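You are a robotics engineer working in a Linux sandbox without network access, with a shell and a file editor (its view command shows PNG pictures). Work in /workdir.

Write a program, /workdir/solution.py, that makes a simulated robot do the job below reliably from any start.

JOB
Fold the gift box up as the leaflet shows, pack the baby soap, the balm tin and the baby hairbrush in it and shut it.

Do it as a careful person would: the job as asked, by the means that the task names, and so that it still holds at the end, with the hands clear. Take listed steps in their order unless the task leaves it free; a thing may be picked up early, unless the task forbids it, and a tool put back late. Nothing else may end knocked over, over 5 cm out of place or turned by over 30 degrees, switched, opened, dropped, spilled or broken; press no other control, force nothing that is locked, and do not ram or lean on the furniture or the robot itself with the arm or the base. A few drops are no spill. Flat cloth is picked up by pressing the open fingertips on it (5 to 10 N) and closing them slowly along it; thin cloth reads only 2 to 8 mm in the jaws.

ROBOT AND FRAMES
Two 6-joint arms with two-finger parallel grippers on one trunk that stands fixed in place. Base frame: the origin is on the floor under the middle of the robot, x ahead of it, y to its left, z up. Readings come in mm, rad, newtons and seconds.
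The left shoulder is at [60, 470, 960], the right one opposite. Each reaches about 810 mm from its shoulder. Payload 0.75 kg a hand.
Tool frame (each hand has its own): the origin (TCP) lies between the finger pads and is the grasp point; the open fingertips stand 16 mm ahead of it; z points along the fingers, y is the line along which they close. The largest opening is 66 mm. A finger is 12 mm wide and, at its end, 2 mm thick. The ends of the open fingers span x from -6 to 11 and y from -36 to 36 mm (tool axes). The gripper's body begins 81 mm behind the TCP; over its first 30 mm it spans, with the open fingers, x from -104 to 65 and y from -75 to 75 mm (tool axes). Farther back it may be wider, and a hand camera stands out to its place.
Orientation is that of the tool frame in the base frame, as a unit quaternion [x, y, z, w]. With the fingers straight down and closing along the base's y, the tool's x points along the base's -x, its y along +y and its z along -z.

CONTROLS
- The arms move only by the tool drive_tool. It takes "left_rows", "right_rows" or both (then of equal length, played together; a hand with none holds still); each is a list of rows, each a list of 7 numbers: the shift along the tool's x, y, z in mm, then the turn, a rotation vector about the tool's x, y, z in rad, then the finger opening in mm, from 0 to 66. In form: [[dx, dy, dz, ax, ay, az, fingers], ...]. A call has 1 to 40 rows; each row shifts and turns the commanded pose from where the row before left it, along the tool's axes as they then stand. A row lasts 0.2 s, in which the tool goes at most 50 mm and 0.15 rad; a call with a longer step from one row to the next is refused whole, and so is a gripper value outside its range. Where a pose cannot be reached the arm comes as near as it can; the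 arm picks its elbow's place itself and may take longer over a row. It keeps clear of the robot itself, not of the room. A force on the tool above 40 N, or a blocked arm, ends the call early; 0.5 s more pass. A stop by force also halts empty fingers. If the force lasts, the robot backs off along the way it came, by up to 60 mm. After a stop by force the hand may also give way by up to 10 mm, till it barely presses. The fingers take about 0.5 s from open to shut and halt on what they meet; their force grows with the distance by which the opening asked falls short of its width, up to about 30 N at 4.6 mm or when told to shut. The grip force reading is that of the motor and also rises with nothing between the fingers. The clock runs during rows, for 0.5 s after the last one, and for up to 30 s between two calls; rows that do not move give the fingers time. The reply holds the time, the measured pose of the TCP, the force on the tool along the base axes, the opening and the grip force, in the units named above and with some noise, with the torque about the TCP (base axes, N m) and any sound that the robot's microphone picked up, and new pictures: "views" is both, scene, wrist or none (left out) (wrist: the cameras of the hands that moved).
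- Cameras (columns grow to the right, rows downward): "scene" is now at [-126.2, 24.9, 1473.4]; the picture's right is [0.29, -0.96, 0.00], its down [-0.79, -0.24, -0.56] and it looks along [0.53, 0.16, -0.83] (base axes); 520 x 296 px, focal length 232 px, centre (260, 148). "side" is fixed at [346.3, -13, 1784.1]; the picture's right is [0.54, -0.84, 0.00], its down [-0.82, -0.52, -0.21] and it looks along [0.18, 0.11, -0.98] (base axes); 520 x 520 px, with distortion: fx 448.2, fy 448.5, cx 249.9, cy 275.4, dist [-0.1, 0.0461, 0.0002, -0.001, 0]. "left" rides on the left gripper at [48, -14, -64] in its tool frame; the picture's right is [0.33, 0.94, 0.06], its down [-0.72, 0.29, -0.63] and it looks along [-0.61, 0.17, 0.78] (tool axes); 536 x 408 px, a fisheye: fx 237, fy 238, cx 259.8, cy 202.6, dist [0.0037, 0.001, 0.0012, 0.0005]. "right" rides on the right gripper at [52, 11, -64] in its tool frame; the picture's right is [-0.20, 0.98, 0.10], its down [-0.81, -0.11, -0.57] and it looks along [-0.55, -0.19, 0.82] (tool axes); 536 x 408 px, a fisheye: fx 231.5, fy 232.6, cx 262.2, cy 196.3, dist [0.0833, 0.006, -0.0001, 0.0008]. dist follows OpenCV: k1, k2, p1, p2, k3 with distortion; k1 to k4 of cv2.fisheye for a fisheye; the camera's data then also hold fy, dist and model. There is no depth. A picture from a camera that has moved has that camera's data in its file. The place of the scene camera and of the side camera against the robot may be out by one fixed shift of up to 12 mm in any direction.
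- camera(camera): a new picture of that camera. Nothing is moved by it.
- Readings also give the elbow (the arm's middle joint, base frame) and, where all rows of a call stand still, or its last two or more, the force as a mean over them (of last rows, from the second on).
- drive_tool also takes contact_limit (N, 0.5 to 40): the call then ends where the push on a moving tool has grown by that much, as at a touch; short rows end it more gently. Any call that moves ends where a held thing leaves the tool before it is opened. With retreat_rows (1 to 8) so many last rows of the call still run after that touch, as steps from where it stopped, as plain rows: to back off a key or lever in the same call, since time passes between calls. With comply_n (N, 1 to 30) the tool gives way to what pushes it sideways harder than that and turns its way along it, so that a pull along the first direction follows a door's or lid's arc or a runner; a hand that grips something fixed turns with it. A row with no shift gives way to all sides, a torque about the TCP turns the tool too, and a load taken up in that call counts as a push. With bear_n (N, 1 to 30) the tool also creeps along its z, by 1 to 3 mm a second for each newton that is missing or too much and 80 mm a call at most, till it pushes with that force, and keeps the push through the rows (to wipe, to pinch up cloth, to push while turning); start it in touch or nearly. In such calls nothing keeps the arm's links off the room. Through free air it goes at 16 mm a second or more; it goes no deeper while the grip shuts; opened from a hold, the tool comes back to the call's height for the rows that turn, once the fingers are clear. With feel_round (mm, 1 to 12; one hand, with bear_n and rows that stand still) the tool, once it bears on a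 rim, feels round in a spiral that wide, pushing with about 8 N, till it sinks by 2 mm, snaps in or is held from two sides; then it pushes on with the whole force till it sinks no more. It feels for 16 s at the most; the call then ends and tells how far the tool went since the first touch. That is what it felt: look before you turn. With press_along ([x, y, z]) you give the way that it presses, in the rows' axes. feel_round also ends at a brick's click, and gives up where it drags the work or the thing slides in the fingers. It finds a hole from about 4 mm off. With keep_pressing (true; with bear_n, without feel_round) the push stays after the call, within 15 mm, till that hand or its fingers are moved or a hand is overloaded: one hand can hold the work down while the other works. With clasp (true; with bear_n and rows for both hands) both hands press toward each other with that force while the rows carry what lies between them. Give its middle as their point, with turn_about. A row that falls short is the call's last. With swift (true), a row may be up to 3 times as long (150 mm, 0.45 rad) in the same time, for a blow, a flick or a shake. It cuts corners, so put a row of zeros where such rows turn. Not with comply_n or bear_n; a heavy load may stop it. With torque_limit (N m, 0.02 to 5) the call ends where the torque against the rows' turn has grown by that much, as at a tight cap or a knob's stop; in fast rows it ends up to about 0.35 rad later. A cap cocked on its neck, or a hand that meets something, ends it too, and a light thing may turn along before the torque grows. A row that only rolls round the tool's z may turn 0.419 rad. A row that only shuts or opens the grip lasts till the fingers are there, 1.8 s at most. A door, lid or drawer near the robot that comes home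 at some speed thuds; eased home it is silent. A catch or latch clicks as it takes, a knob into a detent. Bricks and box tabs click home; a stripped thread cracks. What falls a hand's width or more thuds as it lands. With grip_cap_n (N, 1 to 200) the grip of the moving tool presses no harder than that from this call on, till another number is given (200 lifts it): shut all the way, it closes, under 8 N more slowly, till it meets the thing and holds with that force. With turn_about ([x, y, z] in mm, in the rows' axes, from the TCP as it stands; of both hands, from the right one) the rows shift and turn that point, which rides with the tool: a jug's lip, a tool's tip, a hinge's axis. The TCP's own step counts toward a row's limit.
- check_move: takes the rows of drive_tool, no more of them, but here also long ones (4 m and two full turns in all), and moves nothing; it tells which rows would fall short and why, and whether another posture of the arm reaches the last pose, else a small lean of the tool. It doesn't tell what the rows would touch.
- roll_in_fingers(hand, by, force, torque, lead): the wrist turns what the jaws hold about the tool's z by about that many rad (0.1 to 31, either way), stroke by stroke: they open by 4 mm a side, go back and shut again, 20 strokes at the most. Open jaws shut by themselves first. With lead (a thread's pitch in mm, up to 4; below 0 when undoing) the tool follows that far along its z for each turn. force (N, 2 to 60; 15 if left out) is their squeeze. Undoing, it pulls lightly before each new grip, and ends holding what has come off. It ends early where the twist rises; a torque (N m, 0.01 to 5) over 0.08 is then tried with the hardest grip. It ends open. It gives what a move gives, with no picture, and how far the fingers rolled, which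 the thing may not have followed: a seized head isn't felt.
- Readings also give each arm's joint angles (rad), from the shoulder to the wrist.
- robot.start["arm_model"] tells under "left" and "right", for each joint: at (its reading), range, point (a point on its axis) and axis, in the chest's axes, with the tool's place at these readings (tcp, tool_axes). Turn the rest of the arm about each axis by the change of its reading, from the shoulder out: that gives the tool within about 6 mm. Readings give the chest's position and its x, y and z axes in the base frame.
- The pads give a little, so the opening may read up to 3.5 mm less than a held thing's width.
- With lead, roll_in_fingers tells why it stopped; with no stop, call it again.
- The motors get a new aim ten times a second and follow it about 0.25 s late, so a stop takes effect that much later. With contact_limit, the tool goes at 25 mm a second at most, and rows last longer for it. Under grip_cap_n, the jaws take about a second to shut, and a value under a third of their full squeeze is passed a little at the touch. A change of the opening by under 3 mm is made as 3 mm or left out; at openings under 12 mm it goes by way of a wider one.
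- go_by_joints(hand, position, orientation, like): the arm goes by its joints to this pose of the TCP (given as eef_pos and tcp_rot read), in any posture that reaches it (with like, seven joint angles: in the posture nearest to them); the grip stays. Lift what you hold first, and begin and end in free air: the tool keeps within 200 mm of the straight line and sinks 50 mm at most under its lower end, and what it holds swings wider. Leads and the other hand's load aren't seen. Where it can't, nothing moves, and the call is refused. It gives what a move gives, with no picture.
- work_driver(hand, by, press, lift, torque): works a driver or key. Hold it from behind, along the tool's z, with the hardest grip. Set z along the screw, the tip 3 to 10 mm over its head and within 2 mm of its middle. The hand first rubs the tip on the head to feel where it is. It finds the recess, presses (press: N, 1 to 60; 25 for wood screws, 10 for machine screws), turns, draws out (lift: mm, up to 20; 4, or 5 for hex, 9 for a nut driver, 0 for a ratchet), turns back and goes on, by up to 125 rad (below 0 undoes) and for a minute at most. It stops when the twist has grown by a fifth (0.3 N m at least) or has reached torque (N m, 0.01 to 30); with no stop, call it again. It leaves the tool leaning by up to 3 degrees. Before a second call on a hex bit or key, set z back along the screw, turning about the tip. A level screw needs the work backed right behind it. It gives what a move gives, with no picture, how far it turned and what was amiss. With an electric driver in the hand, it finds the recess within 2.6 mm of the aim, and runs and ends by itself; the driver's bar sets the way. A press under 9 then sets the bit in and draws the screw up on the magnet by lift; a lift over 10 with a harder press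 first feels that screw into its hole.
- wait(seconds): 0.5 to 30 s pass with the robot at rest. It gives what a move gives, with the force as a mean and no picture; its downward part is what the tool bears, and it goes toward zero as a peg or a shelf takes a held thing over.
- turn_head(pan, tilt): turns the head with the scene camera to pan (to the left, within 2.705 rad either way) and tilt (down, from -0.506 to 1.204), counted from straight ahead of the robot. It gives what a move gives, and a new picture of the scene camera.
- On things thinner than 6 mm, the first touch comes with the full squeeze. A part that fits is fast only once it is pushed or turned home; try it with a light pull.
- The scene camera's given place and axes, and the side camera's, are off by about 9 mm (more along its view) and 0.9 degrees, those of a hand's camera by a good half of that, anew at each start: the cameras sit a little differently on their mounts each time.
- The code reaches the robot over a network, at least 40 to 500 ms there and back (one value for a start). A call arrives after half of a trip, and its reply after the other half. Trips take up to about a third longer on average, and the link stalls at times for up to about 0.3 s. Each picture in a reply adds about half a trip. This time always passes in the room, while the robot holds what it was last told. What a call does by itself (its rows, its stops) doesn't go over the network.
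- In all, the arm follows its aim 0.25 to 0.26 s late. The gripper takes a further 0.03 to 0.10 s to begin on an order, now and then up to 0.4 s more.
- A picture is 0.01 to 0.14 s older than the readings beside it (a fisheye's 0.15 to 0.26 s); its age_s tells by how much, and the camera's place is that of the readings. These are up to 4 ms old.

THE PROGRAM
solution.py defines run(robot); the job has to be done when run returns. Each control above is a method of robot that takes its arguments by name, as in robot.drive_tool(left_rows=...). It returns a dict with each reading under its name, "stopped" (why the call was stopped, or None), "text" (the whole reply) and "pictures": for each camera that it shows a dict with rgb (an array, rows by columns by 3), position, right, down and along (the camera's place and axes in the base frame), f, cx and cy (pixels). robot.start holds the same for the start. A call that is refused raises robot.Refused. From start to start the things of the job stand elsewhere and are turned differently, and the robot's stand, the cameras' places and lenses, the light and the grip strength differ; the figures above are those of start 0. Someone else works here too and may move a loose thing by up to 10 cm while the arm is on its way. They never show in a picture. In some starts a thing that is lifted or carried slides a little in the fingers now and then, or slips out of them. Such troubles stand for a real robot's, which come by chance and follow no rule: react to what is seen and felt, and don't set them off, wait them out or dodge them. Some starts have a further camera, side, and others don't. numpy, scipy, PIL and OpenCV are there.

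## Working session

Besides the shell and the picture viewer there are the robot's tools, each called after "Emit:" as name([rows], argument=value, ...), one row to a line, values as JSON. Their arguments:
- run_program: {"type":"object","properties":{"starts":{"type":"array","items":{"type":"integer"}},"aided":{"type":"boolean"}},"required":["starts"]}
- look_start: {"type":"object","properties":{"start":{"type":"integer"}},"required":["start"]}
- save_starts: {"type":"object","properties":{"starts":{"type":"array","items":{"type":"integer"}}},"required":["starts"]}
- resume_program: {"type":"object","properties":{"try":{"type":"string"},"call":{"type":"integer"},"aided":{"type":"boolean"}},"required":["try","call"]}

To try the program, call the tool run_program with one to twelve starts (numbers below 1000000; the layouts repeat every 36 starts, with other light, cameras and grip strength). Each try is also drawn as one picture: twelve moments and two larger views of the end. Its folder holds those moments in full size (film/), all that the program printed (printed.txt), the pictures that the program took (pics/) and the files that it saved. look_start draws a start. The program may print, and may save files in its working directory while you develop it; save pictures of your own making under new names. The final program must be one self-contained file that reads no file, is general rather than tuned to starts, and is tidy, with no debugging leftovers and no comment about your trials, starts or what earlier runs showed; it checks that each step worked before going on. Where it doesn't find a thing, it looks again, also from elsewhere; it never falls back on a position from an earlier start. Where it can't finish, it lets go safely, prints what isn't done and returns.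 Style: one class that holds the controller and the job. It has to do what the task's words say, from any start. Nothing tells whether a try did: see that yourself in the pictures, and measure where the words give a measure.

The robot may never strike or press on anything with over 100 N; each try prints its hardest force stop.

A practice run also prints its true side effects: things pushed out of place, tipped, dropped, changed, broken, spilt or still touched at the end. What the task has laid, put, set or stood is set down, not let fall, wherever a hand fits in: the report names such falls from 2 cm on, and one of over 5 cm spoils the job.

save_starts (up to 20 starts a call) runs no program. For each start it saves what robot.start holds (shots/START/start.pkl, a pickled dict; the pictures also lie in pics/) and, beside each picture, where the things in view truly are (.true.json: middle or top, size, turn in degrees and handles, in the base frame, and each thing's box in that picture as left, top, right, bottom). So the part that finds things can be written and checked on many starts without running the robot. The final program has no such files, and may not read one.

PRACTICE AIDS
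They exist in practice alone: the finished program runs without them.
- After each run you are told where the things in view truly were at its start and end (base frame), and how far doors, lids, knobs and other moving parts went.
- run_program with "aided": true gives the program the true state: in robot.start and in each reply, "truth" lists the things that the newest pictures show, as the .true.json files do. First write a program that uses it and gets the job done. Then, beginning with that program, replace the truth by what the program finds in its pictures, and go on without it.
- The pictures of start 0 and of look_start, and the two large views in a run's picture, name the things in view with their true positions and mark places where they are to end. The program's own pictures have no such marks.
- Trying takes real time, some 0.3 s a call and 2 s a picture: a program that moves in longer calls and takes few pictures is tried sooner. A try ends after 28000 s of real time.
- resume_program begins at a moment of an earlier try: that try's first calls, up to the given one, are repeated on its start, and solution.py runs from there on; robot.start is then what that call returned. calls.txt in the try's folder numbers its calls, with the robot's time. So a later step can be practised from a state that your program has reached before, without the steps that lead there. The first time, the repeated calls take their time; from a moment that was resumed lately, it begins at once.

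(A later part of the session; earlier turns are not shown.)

```bash
cd /workdir && ls && wc -l src/*.py x.py vis.py && cat mk2.sh pr.sh
```

```text
cal.py
dev.py
dev2.py
dry.py
e1.py
e10.py
e11.py
e12.py
e2.py
e3.py
e4.py
e5.py
e6.py
e7.py
e8.py
e9.py
kin.py
lib0.py
mk.sh
mk2.sh
out.txt
pics
pr.sh
runs
shots
show.py
solution.py
src
start0
tmp
vis.py
x.py
x2.py
  244 src/a_geom.py
   55 src/aid.py
  273 src/c_ctrl.py
  189 src/e_fold.py
   46 src/g_pack.py
   22 x.py
  120 vis.py
  949 total
cat src/a_geom.py src/c_ctrl.py src/e_fold.py src/g_pack.py src/aid.py $1 > solution.py
for d in $(ls -d /workdir/runs/$(ls /workdir/runs | tail -1 | cut -c1-3)*); do echo "== $(basename $d)"; tail -c ${1:-5000} $d/out.txt; done
```

```bash
cd /workdir && cat src/a_geom.py src/c_ctrl.py
```

```text
"""Folds a roll-end gift box, packs three things in it and shuts it, with two soft arms.

Lengths are in mm, forces in N and hinge angles in degrees. The box frame has its origin in
the middle of the box's floor, y toward the lid and z up.
"""
from collections import namedtuple
from itertools import product

import cv2
import numpy as np
from scipy.ndimage import map_coordinates
from scipy.optimize import least_squares
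from scipy.spatial import cKDTree
from scipy.spatial.distance import cdist
from scipy.spatial.transform import Rotation

X, Y, Z = np.eye(3)
ZERO = np.zeros(3)

# The arms.
ARMS = ("left", "right")
OTHER = {"left": "right", "right": "left"}
MIRROR = {"left": -1.0, "right": 1.0}
SHOULDER = {"left": np.array([60.0, 470, 960]), "right": np.array([60.0, -470, 960])}
UPPER_ARM, FOREARM, HAND, CRANK = np.hypot(300, 59.55), 300.0, 199.74, np.arctan2(59.55, 300)
JOINT_LOW = np.array([-1.6, -1.2, 0.55, -2.3, 0.25, -2.9])    # off the stops and the singular postures
JOINT_HIGH = np.array([1.9, 1.17, 2.9, 2.3, 2.1, 2.9])
STIFFNESS = np.array([70, 265, 270, 80, 90, 40]) * 1e3        # N mm per rad
LAG = np.r_[np.zeros(6), 0, -21, -14, -45, -94, 0, 0.5, 15, 7, 2.2, 3.8, 1.6, np.zeros(6)] * 1e-3   # see lag_terms
LAG_SPREAD = np.r_[[8e3] * 3, [20] * 3, 0, 5, 5, 40, 30, 0, 1.5, 4, 3, 2, 2, 2, 1.5, [3] * 5] * 1e-3
WORK_PLACE = np.array([400.0, 0, 800])
PARKED = np.array([0.25, -0.55, 2.0, 0.0, 1.6, 0.0])
TIP = np.array([3.5, 0.0, 16.0])                              # between the fingers' ends, tool frame
PLATE_EDGE, PLATE_TOP = 195.0, 835.0                          # the plate that carries the arms

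# Where the fingertips are to be, how the hand is turned and opened, and how it pushes there.
Way = namedtuple("Way", "tip rot grip push", defaults=(0.0, ZERO))
Panel = namedtuple("Panel", "parent hinge axis outline")
Thing = namedtuple("Thing", "centre heading size")


def mirrored(outline):
    return [(-x, y) for x, y in outline[::-1]]


def whole(half):
    return half + mirrored(half)


# The blank.
CARD, WALL = 3.0, 49.0
SIDE = [(86.5, -88.2), (135.5, -88.2), (135.5, 88.2), (86.5, 88.2)]
FRONT_EAR = [(90.5, -147.3), (123.5, -147.3), (133.6, -127.4), (133.6, -88.2), (90.5, -88.2)]
BACK_EAR = [(90.5, 88.2), (133.6, 88.2), (133.6, 126.1), (123.5, 146.1), (90.5, 146.1)]
WING = [(82, 147.5), (96.6, 153.7), (108.8, 167.3), (122.8, 192.9), (122.8, 292.6), (82, 309)]
PANELS = {
    "floor": Panel(None, None, None, whole([(86.5, -91.6), (86.5, 91.5)])),
    "left side": Panel("floor", -86.5 * X, Y, mirrored(SIDE)),
    "right side": Panel("floor", 86.5 * X, -Y, SIDE),
    "left front ear": Panel("left side", -88.2 * Y, -X, mirrored(FRONT_EAR)),
    "right front ear": Panel("right side", -88.2 * Y, -X, FRONT_EAR),
    "left back ear": Panel("left side", 88.2 * Y, X, mirrored(BACK_EAR)),
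    "right back ear": Panel("right side", 88.2 * Y, X, BACK_EAR),
    "front wall": Panel("floor", -91.6 * Y, -X, whole([(87.5, -140.7), (87.5, -91.6)])),
    "wall top": Panel("front wall", -140.7 * Y, -X, whole([(84, -147.5), (84, -140.7)])),
    "inner wall": Panel("wall top", -147.5 * Y, -X, whole(
        [(29.8, -193.6), (31.8, -196.5), (63.3, -196.5), (65.3, -193.6), (80.8, -193.6), (83.6, -147.5)])),
    "back wall": Panel("floor", 91.5 * Y, X, whole([(87.5, 91.5), (87.5, 140.5)])),
    "lid": Panel("back wall", 140.5 * Y, X, whole([(82, 140.5), (82, 315.9)])),
    "left wing": Panel("lid", -82 * X, Y, mirrored(WING)),
    "right wing": Panel("lid", 82 * X, -Y, WING),
    "flap": Panel("lid", 313.8 * Y, X, whole([(77.8, 313.8), (65.1, 356)])),
}


def unit(v):
    return v / (np.linalg.norm(v, axis=-1, keepdims=True) + 1e-12)


def spin(axis, angle):
    """Rotation matrices about a unit axis, for one angle in rad or an array of them."""
    k = np.array([[0, -axis[2], axis[1]], [axis[2], 0, -axis[0]], [-axis[1], axis[0], 0]])
    angle = np.asarray(angle)[..., None, None]
    return np.eye(3) + np.sin(angle) * k + (1 - np.cos(angle)) * (k @ k)


def turn(axis, degrees):
    return spin(axis, np.radians(degrees))


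def rotvec(matrix):
    return Rotation.from_matrix(matrix).as_rotvec()


def bearing(v):
    return np.degrees(np.arctan2(v[1], v[0]))


def pointing(heading, lean=0.0, sway=0.0, roll=0.0):
    """Fingers down, with their ends leant toward a heading and swayed to its left, rolled about themselves."""
    return turn(Z, heading) @ turn(Y, -lean) @ turn(X, sway) @ turn(Z, roll) @ np.diag([-1.0, 1, -1])


def forward(arm, q):
    """TCP, tool axes, joint places and joint axes for joint angles q of shape (..., 6)."""
    m, q = MIRROR[arm], np.moveaxis(q, -1, 0)
    waist = spin(Z, m * q[0])
    elbow = SHOULDER[arm] + (waist @ spin(Y, q[1] + CRANK))[..., 2] * UPPER_ARM
    fore = waist @ spin(Y, q[1] + q[2]) @ spin(Z, m * q[3])
    wrist = elbow + fore[..., 2] * FOREARM
    rot = fore @ spin(Y, q[4]) @ spin(Z, m * q[5])
    shoulder = np.broadcast_to(SHOULDER[arm], wrist.shape)
    places = np.stack([shoulder, shoulder, elbow, wrist, wrist, wrist], -2)
    axes = np.stack([m * waist[..., 2], waist[..., 1], waist[..., 1],
                     m * fore[..., 2], fore[..., 1], m * rot[..., 2]], -2)
    return wrist + rot[..., 2] * HAND, rot, places, axes


def inverse(arm, tcp, rot):
    """Joint angles, elbow up and wrist bent down; a pose out of reach gives a straight elbow."""
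    m, d = MIRROR[arm], tcp - rot[..., 2] * HAND - SHOULDER[arm]
    span = np.linalg.norm(d, axis=-1)
    waist, slope = np.arctan2(d[..., 1], d[..., 0]), np.arccos(d[..., 2] / span)
    upper = slope - np.arccos(np.clip((UPPER_ARM ** 2 + span ** 2 - FOREARM ** 2) / (2 * UPPER_ARM * span), -1, 1))
    fore = slope + np.arccos(np.clip((FOREARM ** 2 + span ** 2 - UPPER_ARM ** 2) / (2 * FOREARM * span), -1, 1))
    w = np.swapaxes(spin(Z, waist) @ spin(Y, fore), -1, -2) @ rot
    return np.stack([m * waist, upper - CRANK, fore - upper + CRANK, m * np.arctan2(w[..., 1, 2], w[..., 0, 2]),
                     np.arccos(np.clip(w[..., 2, 2], -1, 1)), m * np.arctan2(w[..., 2, 1], -w[..., 2, 0])], -1)


def lag_terms(arm, q, sense):
    """How the joints' lag depends on an error in the commanded pose, on sag, on friction and on a local rest."""
    tcp, _, places, axes = forward(arm, q)
    jacobian = np.hstack([np.cross(axes, WORK_PLACE - places), axes]).T
    masses = np.array([0.3 * places[1] + 0.7 * places[2], (places[2] + places[3]) / 2, (places[3] + tcp) / 2])
    moments = -np.cross(axes[:, None], masses - places[:, None])[..., 2] / 1000
    weight = (moments * [[0, 0, 0], [1, 1, 1], [0, 1, 1], [0, 0, 1], [0, 0, 1], [0, 0, 0]]).sum(1)
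    return np.hstack([np.linalg.inv(jacobian), np.diag(weight), np.diag(sense), np.eye(6)])


def hand_balls():
    """Balls that cover a hand: x, y, z, radius, and the share of the opening by which y grows."""
    balls = [(3.5 - 0.07 * d, s * (0.8 + 0.2 * d), 16 - d, 3.5 + 0.27 * d, s / 2)
             for d in (8, 20, 36, 56, 80) for s in (-1, 1)]
    balls += [(-7, s * 20, -92, 27, s / 2) for s in (-1, 1)]
    balls += [(-7, y, -100, 30, 0) for y in (-36, 0, 36)]
    balls += [(-82, 0, -104, 31, 0), (-50, 0, -112, 22, 0), (52, 0, -74, 27, 0),
              (0, 0, -135, 38, 0), (0, 0, -190, 38, 0)]
    return np.array(balls)


HAND_BALLS = hand_balls()
FINGER_BALLS = 8                                              # the first balls, which may touch the work
FOREARM_BALLS = np.linspace(0.15, 1, 6)[:, None]
RADII = np.r_[HAND_BALLS[:, 3], np.full(len(FOREARM_BALLS), 38.0)]


def arm_balls(arm, q, grip=66.0):
    """The middles of the balls that cover a hand and its forearm."""
    tcp, rot, places, _ = forward(arm, q)
    local = HAND_BALLS[:, :3] + np.asarray(grip)[..., None, None] * HAND_BALLS[:, 4:] * Y
    elbow, wrist = places[..., 2:3, :], places[..., 3:4, :]
    hand = tcp[..., None, :] + local @ np.swapaxes(rot, -1, -2)
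    return np.concatenate([hand, wrist + FOREARM_BALLS * (elbow - wrist)], -2)


def panel_frames(pose, angles):
    """For each panel the rotation and shift that take its flat outline to where it now is."""
    frames = {"floor": (spin(Z, pose[3]), np.array(pose[:3], float))}
    for name, panel in list(PANELS.items())[1:]:
        rot, shift = frames[panel.parent]
        fold = turn(panel.axis, angles.get(name, 0.0))
        frames[name] = (rot @ fold, shift + rot @ (panel.hinge - fold @ panel.hinge))
    return frames


def card_distance(points, frames):
    """Distance from points to the nearest of these panels, each taken as a rectangle."""
    nearest = np.full(points.shape[:-1], np.inf)
    for name, (rot, shift) in frames.items():
        outline = np.pad(PANELS[name].outline, ((0, 0), (0, 1)))
        local = (points - shift) @ rot
        nearest = np.minimum(nearest, np.linalg.norm(local - np.clip(local, outline.min(0), outline.max(0)), axis=-1))
    return nearest


class Setback(Exception):
    """A step did not go as planned."""


def shifted(way, by):
    return way._replace(tip=way.tip + by)


def overhang(rot):
    """How far the lowest corner of a fingertip lies below the middle of its inner edge."""
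    return 4.85 * abs(rot[2, 0]) + 1.56 * abs(rot[2, 1])


def finger_section(rot, up, height):
    """The corners of the shut fingers' section at this height over their tip, from the tip."""
    corners = np.array(list(product((-4.85, 4.85), (-1.56, 1.56), (0,)))) @ rot.T
    edges = np.array(list(product((-0.349, 0.209), (-0.416, 0.416), (-1,)))) @ rot.T
    return corners + edges * np.maximum((height - corners @ up) / np.maximum(edges @ up, 0.1), 0)[:, None]


def outline_of(thing):
    """Points all over the top of a loose thing."""
    grid = np.array(list(product(np.linspace(-0.5, 0.5, 7), (-0.5, 0, 0.5), (0.5,))))
    return thing.centre + (grid * thing.size) @ turn(Z, thing.heading).T


def crowding(room):
    """The cost of having only so much room."""
    return np.where(room > 3, (np.maximum(30 - room, 0) / 8) ** 2, np.inf)


HOLD_POSTURES = np.array(list(product((0, 15, 27, 36, 44, 52), (-30, -15, 0, 15, 30), range(-135, 136, 45)))).T
HOLD_TURNS = pointing(0, *HOLD_POSTURES)
HOLD_COSTS = (HOLD_POSTURES[0] / 35) ** 2 + (HOLD_POSTURES[1] / 30) ** 2 + (HOLD_POSTURES[2] / 150) ** 2
ANY_POSTURES = np.array([(heading, lean, 0, roll) for lean in (0, 15, 27, 36, 44) for roll in range(0, 360, 45)
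                         for heading in range(0, 360, 30 if lean else 360)]).T
ANY_TURNS, ANY_COSTS = pointing(*ANY_POSTURES), (ANY_POSTURES[1] / 25) ** 2
DRAG_FORCE = 19.0

# Panels that are folded while their neighbour lies flat: middle of the crease, way out, width, places along the edge.
FLAT_FOLDS = {
    "left side": (-86.5 * X, -X, 49, [-50, -25, 0, 25, 50]),
    "right side": (86.5 * X, X, 49, [-50, -25, 0, 25, 50]),
    "wall top": (-140.7 * Y, -Y, 52.9, [-12, 0, 12]),
    "left wing": (-82 * X + 243 * Y, -X, 40.8, [-30, 0, 30]),
    "right wing": (82 * X + 243 * Y, X, 40.8, [-30, 0, 30]),
    "flap": (313.8 * Y, Y, 42.2, [-30, 0, 30]),
}
BITE_TILT, BITE_PRESS = 35.0, 24.0
Jaws = namedtuple("Jaws", "crease out rot")


def astride(jaws, heel, tilt, opening):
    """The way that has one finger on the card, so far out from a crease, and the other raised by a tilt."""
    raised = turn(np.cross(jaws.out, Z), tilt)
    rot = raised @ jaws.rot
    return Way(jaws.crease + heel * jaws.out + (CARD / 2 + overhang(rot)) * Z + opening / 2 * raised @ jaws.out,
               rot, opening)

class GiftBoxJob:
    """The controller of the two arms, and the job."""

    def __init__(self, robot):
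        self.robot, self.reading = robot, robot.start
        self.offsets = {arm: np.zeros(6) for arm in ARMS}     # true joint angles less the read ones
        self.shift = {arm: np.zeros(3) for arm in ARMS}       # true place of the arm less the stated one
        self.lag = {arm: LAG.copy() for arm in ARMS}
        self.lag_doubt = {arm: np.diag(LAG_SPREAD ** 2) for arm in ARMS}
        self.grip = {arm: float(np.clip(self.reading[arm + "_grip_width"], 0, 66)) for arm in ARMS}
        self.aim, self.push, self.trim, self.sense, self.command = {}, {}, {}, {}, {}
        for arm in ARMS:
            self.take_over(arm)
        self.pose = None                                      # the box: x, y, z and yaw in rad
        self.angles = {name: 0.0 for name in PANELS}
        self.things = {}
        self.leaflet = np.zeros((0, 3))

    # ---- Where the arms are

    def joints(self, arm):
        return np.delete(np.array(self.reading[arm + "_joint angles"], float), 2)

    def take_over(self, arm):
        """Go on from where the arm is measured to be."""
        self.aim[arm], self.push[arm] = self.joints(arm), ZERO
        self.trim[arm], self.sense[arm] = np.zeros(6), np.zeros(6)
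        self.forget_lag(arm, np.r_[:6, 18:24])
        self.command[arm] = forward(arm, self.aim[arm] + self.lead(arm))[:2]

    def forget_lag(self, arm, terms):
        doubt = self.lag_doubt[arm]
        self.lag[arm][terms] = doubt[terms] = doubt[:, terms] = 0
        doubt[terms, terms] = LAG_SPREAD[terms] ** 2

    def lead(self, arm):
        return lag_terms(arm, self.aim[arm], self.sense[arm]) @ self.lag[arm]

    def learn_lag(self, arm):
        """A Kalman step on how far the joints, at rest in free air, are from their aim."""
        terms, doubt = lag_terms(arm, self.aim[arm], self.sense[arm]), self.lag_doubt[arm]
        noise = 0.001 + LAG[12:18] * (1 - abs(self.sense[arm]))
        gain = doubt @ terms.T @ np.linalg.inv(terms @ doubt @ terms.T + np.diag(noise ** 2))
        self.lag[arm] += gain @ (self.aim[arm] + self.trim[arm] - self.joints(arm))
        self.lag_doubt[arm] = doubt - gain @ terms @ doubt

    def fingertips(self, arm, q=None):
        """The true place of the fingertips and the true tool axes, now or at read joint angles q."""
        tcp, rot, _, _ = forward(arm, (self.joints(arm) if q is None else q) + self.offsets[arm])
        return tcp + rot @ TIP + self.shift[arm], rot

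    def solve(self, arm, tip, rot):
        return inverse(arm, tip - rot @ TIP - self.shift[arm], rot) - self.offsets[arm]

    def in_room(self, way):
        rot = spin(Z, self.pose[3])
        return Way(self.pose[:3] + rot @ way.tip, rot @ way.rot, way.grip, rot @ way.push)

    def in_box(self, point):
        return (point - self.pose[:3]) @ spin(Z, self.pose[3])

    def tip_in_box(self, arm):
        return self.in_box(self.fingertips(arm)[0])

    # ---- Driving the soft joints

    def drive(self, steps, **options):
        """Play steps (joint angles, opening, push, trim), leading each joint by its load and its friction."""
        count = max(len(s) for s in steps.values()) + 2       # the last rows stand still
        for first in range(0, count, 40):
            rows = {arm + "_rows": [self.row(arm, *s[min(i, len(s) - 1)]) for i in range(first, min(count, first + 40))]
                    for arm, s in steps.items()}
            self.reading = self.robot.drive_tool(**rows, **options)
            if self.reading["stopped"]:
                for arm in ARMS:
                    if arm in steps or arm + " hand" in self.reading["stopped"]:
                        self.take_over(arm)
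                raise Setback(self.reading["stopped"])
            if "out of reach" in self.reading["text"]:
                for arm in steps:
                    self.take_over(arm)
                raise Setback("a pose was out of reach")

    def row(self, arm, q, grip, push, trim):
        tcp, rot, places, axes = forward(arm, q)
        load = np.cross(axes, tcp + rot @ TIP - places) @ push / STIFFNESS
        stuck = self.sense[arm] * (push[2] > -8)              # under a firm press, friction lasts only as long as motion
        self.sense[arm] = np.clip(stuck + (q - self.aim[arm]) / 0.0015, -1, 1)
        if push[2] < -8:
            self.sense[arm][1:3] = np.maximum(self.sense[arm][1:3], 0)
        self.aim[arm], self.grip[arm], self.push[arm], self.trim[arm] = q, grip, push, trim
        tcp, rot, _, _ = forward(arm, q + load + trim + self.lead(arm))
        place, axes = self.command[arm]
        step, twist = (tcp - place) @ axes, rotvec(axes.T @ rot)
        step, twist = step / max(1, np.linalg.norm(step) / 49.5), twist / max(1, np.linalg.norm(twist) / 0.149)
        self.command[arm] = place + axes @ step, axes @ Rotation.from_rotvec(twist).as_matrix()
        return [*map(float, step), *map(float, twist), float(np.clip(grip, 0, 66))]

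    def move(self, ways, pace=25.0, keep_trim=False, **options):
        """Take one hand, or both in step, in straight lines through ways given in the box frame."""
        last = {arm: Way(*self.fingertips(arm, self.aim[arm]), push=self.push[arm]) for arm in ways}
        steps = {arm: [] for arm in ways}
        for goals in zip(*ways.values()):
            goals = dict(zip(ways, map(self.in_room, goals)))
            twists = {arm: rotvec(last[arm].rot.T @ way.rot) for arm, way in goals.items()}
            count = int(np.ceil(max(max(np.linalg.norm(way.tip - last[arm].tip) / pace, np.linalg.norm(twists[arm]) / 0.08,
                                        np.linalg.norm(way.push - last[arm].push) / 4, 1) for arm, way in goals.items())))
            for (arm, way), t in product(goals.items(), np.arange(1, count + 1) / count):
                tip, rot, _, push = last[arm]
                q = self.solve(arm, tip + t * (way.tip - tip), rot @ Rotation.from_rotvec(t * twists[arm]).as_matrix())
                steps[arm].append((q, way.grip, push + t * (way.push - push)))
            last = goals
        for arm, path in steps.items():
            fade = np.linspace(1, float(keep_trim), len(path) + 1)[1:]
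            steps[arm] = [(*step, share * self.trim[arm]) for step, share in zip(path, fade)]
        self.drive(steps, **options)

    def miss(self, arm):
        """From where the fingertips are meant to be to where they are, along the box's axes."""
        return (self.fingertips(arm)[0] - self.fingertips(arm, self.aim[arm])[0]) @ spin(Z, self.pose[3])

    def settle(self, arm, within=1.2, tries=3):
        """In free air: learn how the joints lag, and make up for it."""
        for left in range(tries, -1, -1):
            self.learn_lag(arm)
            if not left or np.linalg.norm(self.miss(arm)) < within:
                return
            lag = self.aim[arm] - self.joints(arm)
            self.sense[arm] = np.where(abs(lag) > 0.001, np.sign(lag), self.sense[arm])
            self.drive({arm: [(self.aim[arm], self.grip[arm], self.push[arm], self.trim[arm])]})

    def track(self, arm, ways, pace=5.0):
        """Follow ways against a load that is not known well, trimming the joints by their lag after each."""
        for way in ways:
            self.move({arm: [way]}, pace, keep_trim=True)
            self.trim[arm] = np.clip(self.trim[arm] + 0.7 * (self.aim[arm] - self.joints(arm)), -0.05, 0.05)

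    # ---- Choosing postures and routes

    def balls(self, arm, q, grip):
        return arm_balls(arm, q + self.offsets[arm], grip) + self.shift[arm]

    def clearance(self, balls, panels=(), touching=True):
        """Room between each ball and the table, the robot's plate, the leaflet, loose things and these panels."""
        over = np.stack([balls[..., 0] - PLATE_EDGE, balls[..., 2] - PLATE_TOP], -1)
        room = np.linalg.norm(np.maximum(over, 0), axis=-1) + np.minimum(over.max(-1), 0)
        clutter = np.vstack([self.leaflet] + [outline_of(thing) for thing in self.things.values()])
        if len(clutter):
            room = np.minimum(room, cKDTree(clutter).query(balls, distance_upper_bound=90)[0])
        frames = panel_frames(self.pose, self.angles)
        work = np.minimum(balls[..., 2] - self.pose[2], card_distance(balls, {name: frames[name] for name in panels}))
        if touching:
            work[..., :FINGER_BALLS] += 25
        return np.minimum(room, work) - RADII

    def standing(self, but=()):
        """The panels that are off the table, but for these and what hangs on them."""
        frames, names, skipped = panel_frames(self.pose, self.angles), [], set(but)
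        for name, panel in PANELS.items():
            if panel.parent in skipped:
                skipped.add(name)
            if name not in skipped and frames[name][0][2, 2] < 0.99:
                names.append(name)
        return names

    def rate(self, arm, options, panels):
        """(cost, option, joint angles) for those options (own cost, ways, details) that an arm can do, best first."""
        if not options:
            return []
        rot = spin(Z, self.pose[3])
        tips = np.array([[way.tip for way in option[1]] for option in options]) @ rot.T + self.pose[:3]
        q = self.solve(arm, tips, rot @ np.array([[way.rot for way in option[1]] for option in options]))
        spare = np.minimum(q - JOINT_LOW, JOINT_HIGH - q).min((1, 2))
        able = np.flatnonzero((spare > 0) & (abs(np.diff(q, axis=1)).max((1, 2), initial=0) < 2))
        if not len(able):
            return []
        balls = self.balls(arm, q[able], [[way.grip for way in options[i][1]] for i in able])
        room = self.clearance(balls, panels).min((1, 2))
        costs = np.array([options[i][0] for i in able]) + crowding(room) + 40 * np.maximum(0.15 - spare[able], 0)
        return [(costs[i], options[able[i]], q[able[i]]) for i in np.argsort(costs) if np.isfinite(costs[i])]

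    def choose(self, options, panels=(), arms=ARMS):
        """The best arm and option for a step that one hand does alone."""
        best = [(*rated[0][:2], arm) for arm in arms if (rated := self.rate(arm, options, panels))]
        if not best:
            raise Setback("out of reach")
        _, option, arm = min(best, key=lambda b: b[0])
        return arm, option

    def side_axes(self, side):
        """The way up a side wall from its crease, and the way in from its face."""
        rot = turn(PANELS[side].axis, self.angles[side])
        return rot @ unit(PANELS[side].hinge), rot @ Z

    def holds(self, arm, spots, propped=None):
        """Options for pressing shut fingers on one of these spots, moved over to prop a side wall if one is named."""
        options = []
        for spot in spots:
            heading = bearing(np.r_[spot, 0] - self.in_box(SHOULDER[arm]))
            rots = turn(Z, heading) @ HOLD_TURNS
            for rot, cost in zip(rots, HOLD_COSTS):
                tip = np.array([*spot, CARD / 2 + overhang(rot)])
                if propped:
                    up, inward = self.side_axes(propped)
                    section = tip + finger_section(rot, up, WALL - tip[2]) - PANELS[propped].hinge
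                    tip[0] -= ((section @ inward).min() - CARD / 2) / inward[0]
                if not propped or abs(tip[0]) < 78:
                    options.append((cost, [Way(tip + 70 * Z, rot), Way(tip, rot)], None))
        return options

    def pair(self, options, spots, moving, strain=None, propped=None):
        """The best (cost, working arm, its option, the other's hold) for a step that moves a panel."""
        best = (np.inf,)
        for arm in ARMS:
            works = self.rate(arm, options, self.standing(but=[moving]))
            holds = works and self.rate(OTHER[arm], self.holds(OTHER[arm], spots, propped),
                                        [name for name in self.standing() if name != propped])
            if not holds:
                continue
            hold_costs = np.array([hold[0] for hold in holds])
            hold_spots = np.array([hold[1][1][1].tip for hold in holds])
            hold_balls = arm_balls(OTHER[arm], np.array([hold[2][1] for hold in holds])).reshape(-1, 3)
            for cost, option, q in works[:30]:
                if cost + hold_costs[0] >= best[0]:
                    break
                gaps = (cdist(hold_balls, arm_balls(arm, q).reshape(-1, 3)) - np.tile(RADII, len(q))).min(1)
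                total = cost + hold_costs + crowding(1.5 * (gaps.reshape(-1, len(RADII)) - RADII).min(1) - 9)
                if strain:
                    total += strain(option[2], hold_spots)
                if total.min() < best[0]:
                    best = (total.min(), arm, option[2], holds[total.argmin()][1][1])
        return best

    def route(self, arm, stops):
        path, last = [], self.aim[arm]
        for q in stops:
            tcp, rot, _, _ = forward(arm, np.linspace(last, q, 11))
            fastest = max(np.linalg.norm(np.diff(tcp, axis=0), axis=1).max() / 40,
                          np.linalg.norm(rotvec(np.swapaxes(rot[:-1], 1, 2) @ rot[1:]), axis=1).max() / 0.135)
            path += list(np.linspace(last, q, int(max(10 * fastest, abs(q - last).max() / 0.2)) + 2)[1:])
            last = q

    def travel(self, arm, goal, grip=None):
        """Go through free air to joint angles, over the top or by the parking place where the direct way is tight."""
        grip = self.grip[arm] if grip is None else grip
        other = arm_balls(OTHER[arm], self.joints(OTHER[arm]))

        def raised(q, by):
            return q - [0, by, 0, 0, 0, 0]

        def room(path):
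            balls = self.balls(arm, path, np.full(len(path), max(grip, self.grip[arm])))
            apart = (np.linalg.norm(arm_balls(arm, path)[:, :, None] - other, axis=-1) - RADII).min(-1) - RADII
            return np.minimum(self.clearance(balls, self.standing(), touching=False), apart).min(1)

        routes = [[goal]] + [[raised(self.aim[arm], by), *via, raised(goal, by), goal]
                             for via in ([], [PARKED]) for by in (0.15, 0.3, 0.5)] + [[PARKED, goal]]
        paths = [self.route(arm, stops) for stops in routes]
        enough = min(35, room(np.array([self.aim[arm], goal])).min() - 3)
        path = max(paths, key=lambda p: min(room(p).min(), enough) - 0.01 * len(p))
        self.drive({arm: [(q, grip, ZERO, np.zeros(6)) for q in path]})

    def reach(self, arm, way):
        way = self.in_room(way)
        self.forget_lag(arm, np.r_[18:24])
        self.travel(arm, self.solve(arm, way.tip, way.rot), way.grip)
        self.settle(arm, within=6)

    def park(self, arm):
        if abs(self.aim[arm] - PARKED).max() > 0.05:
            self.travel(arm, PARKED)
```

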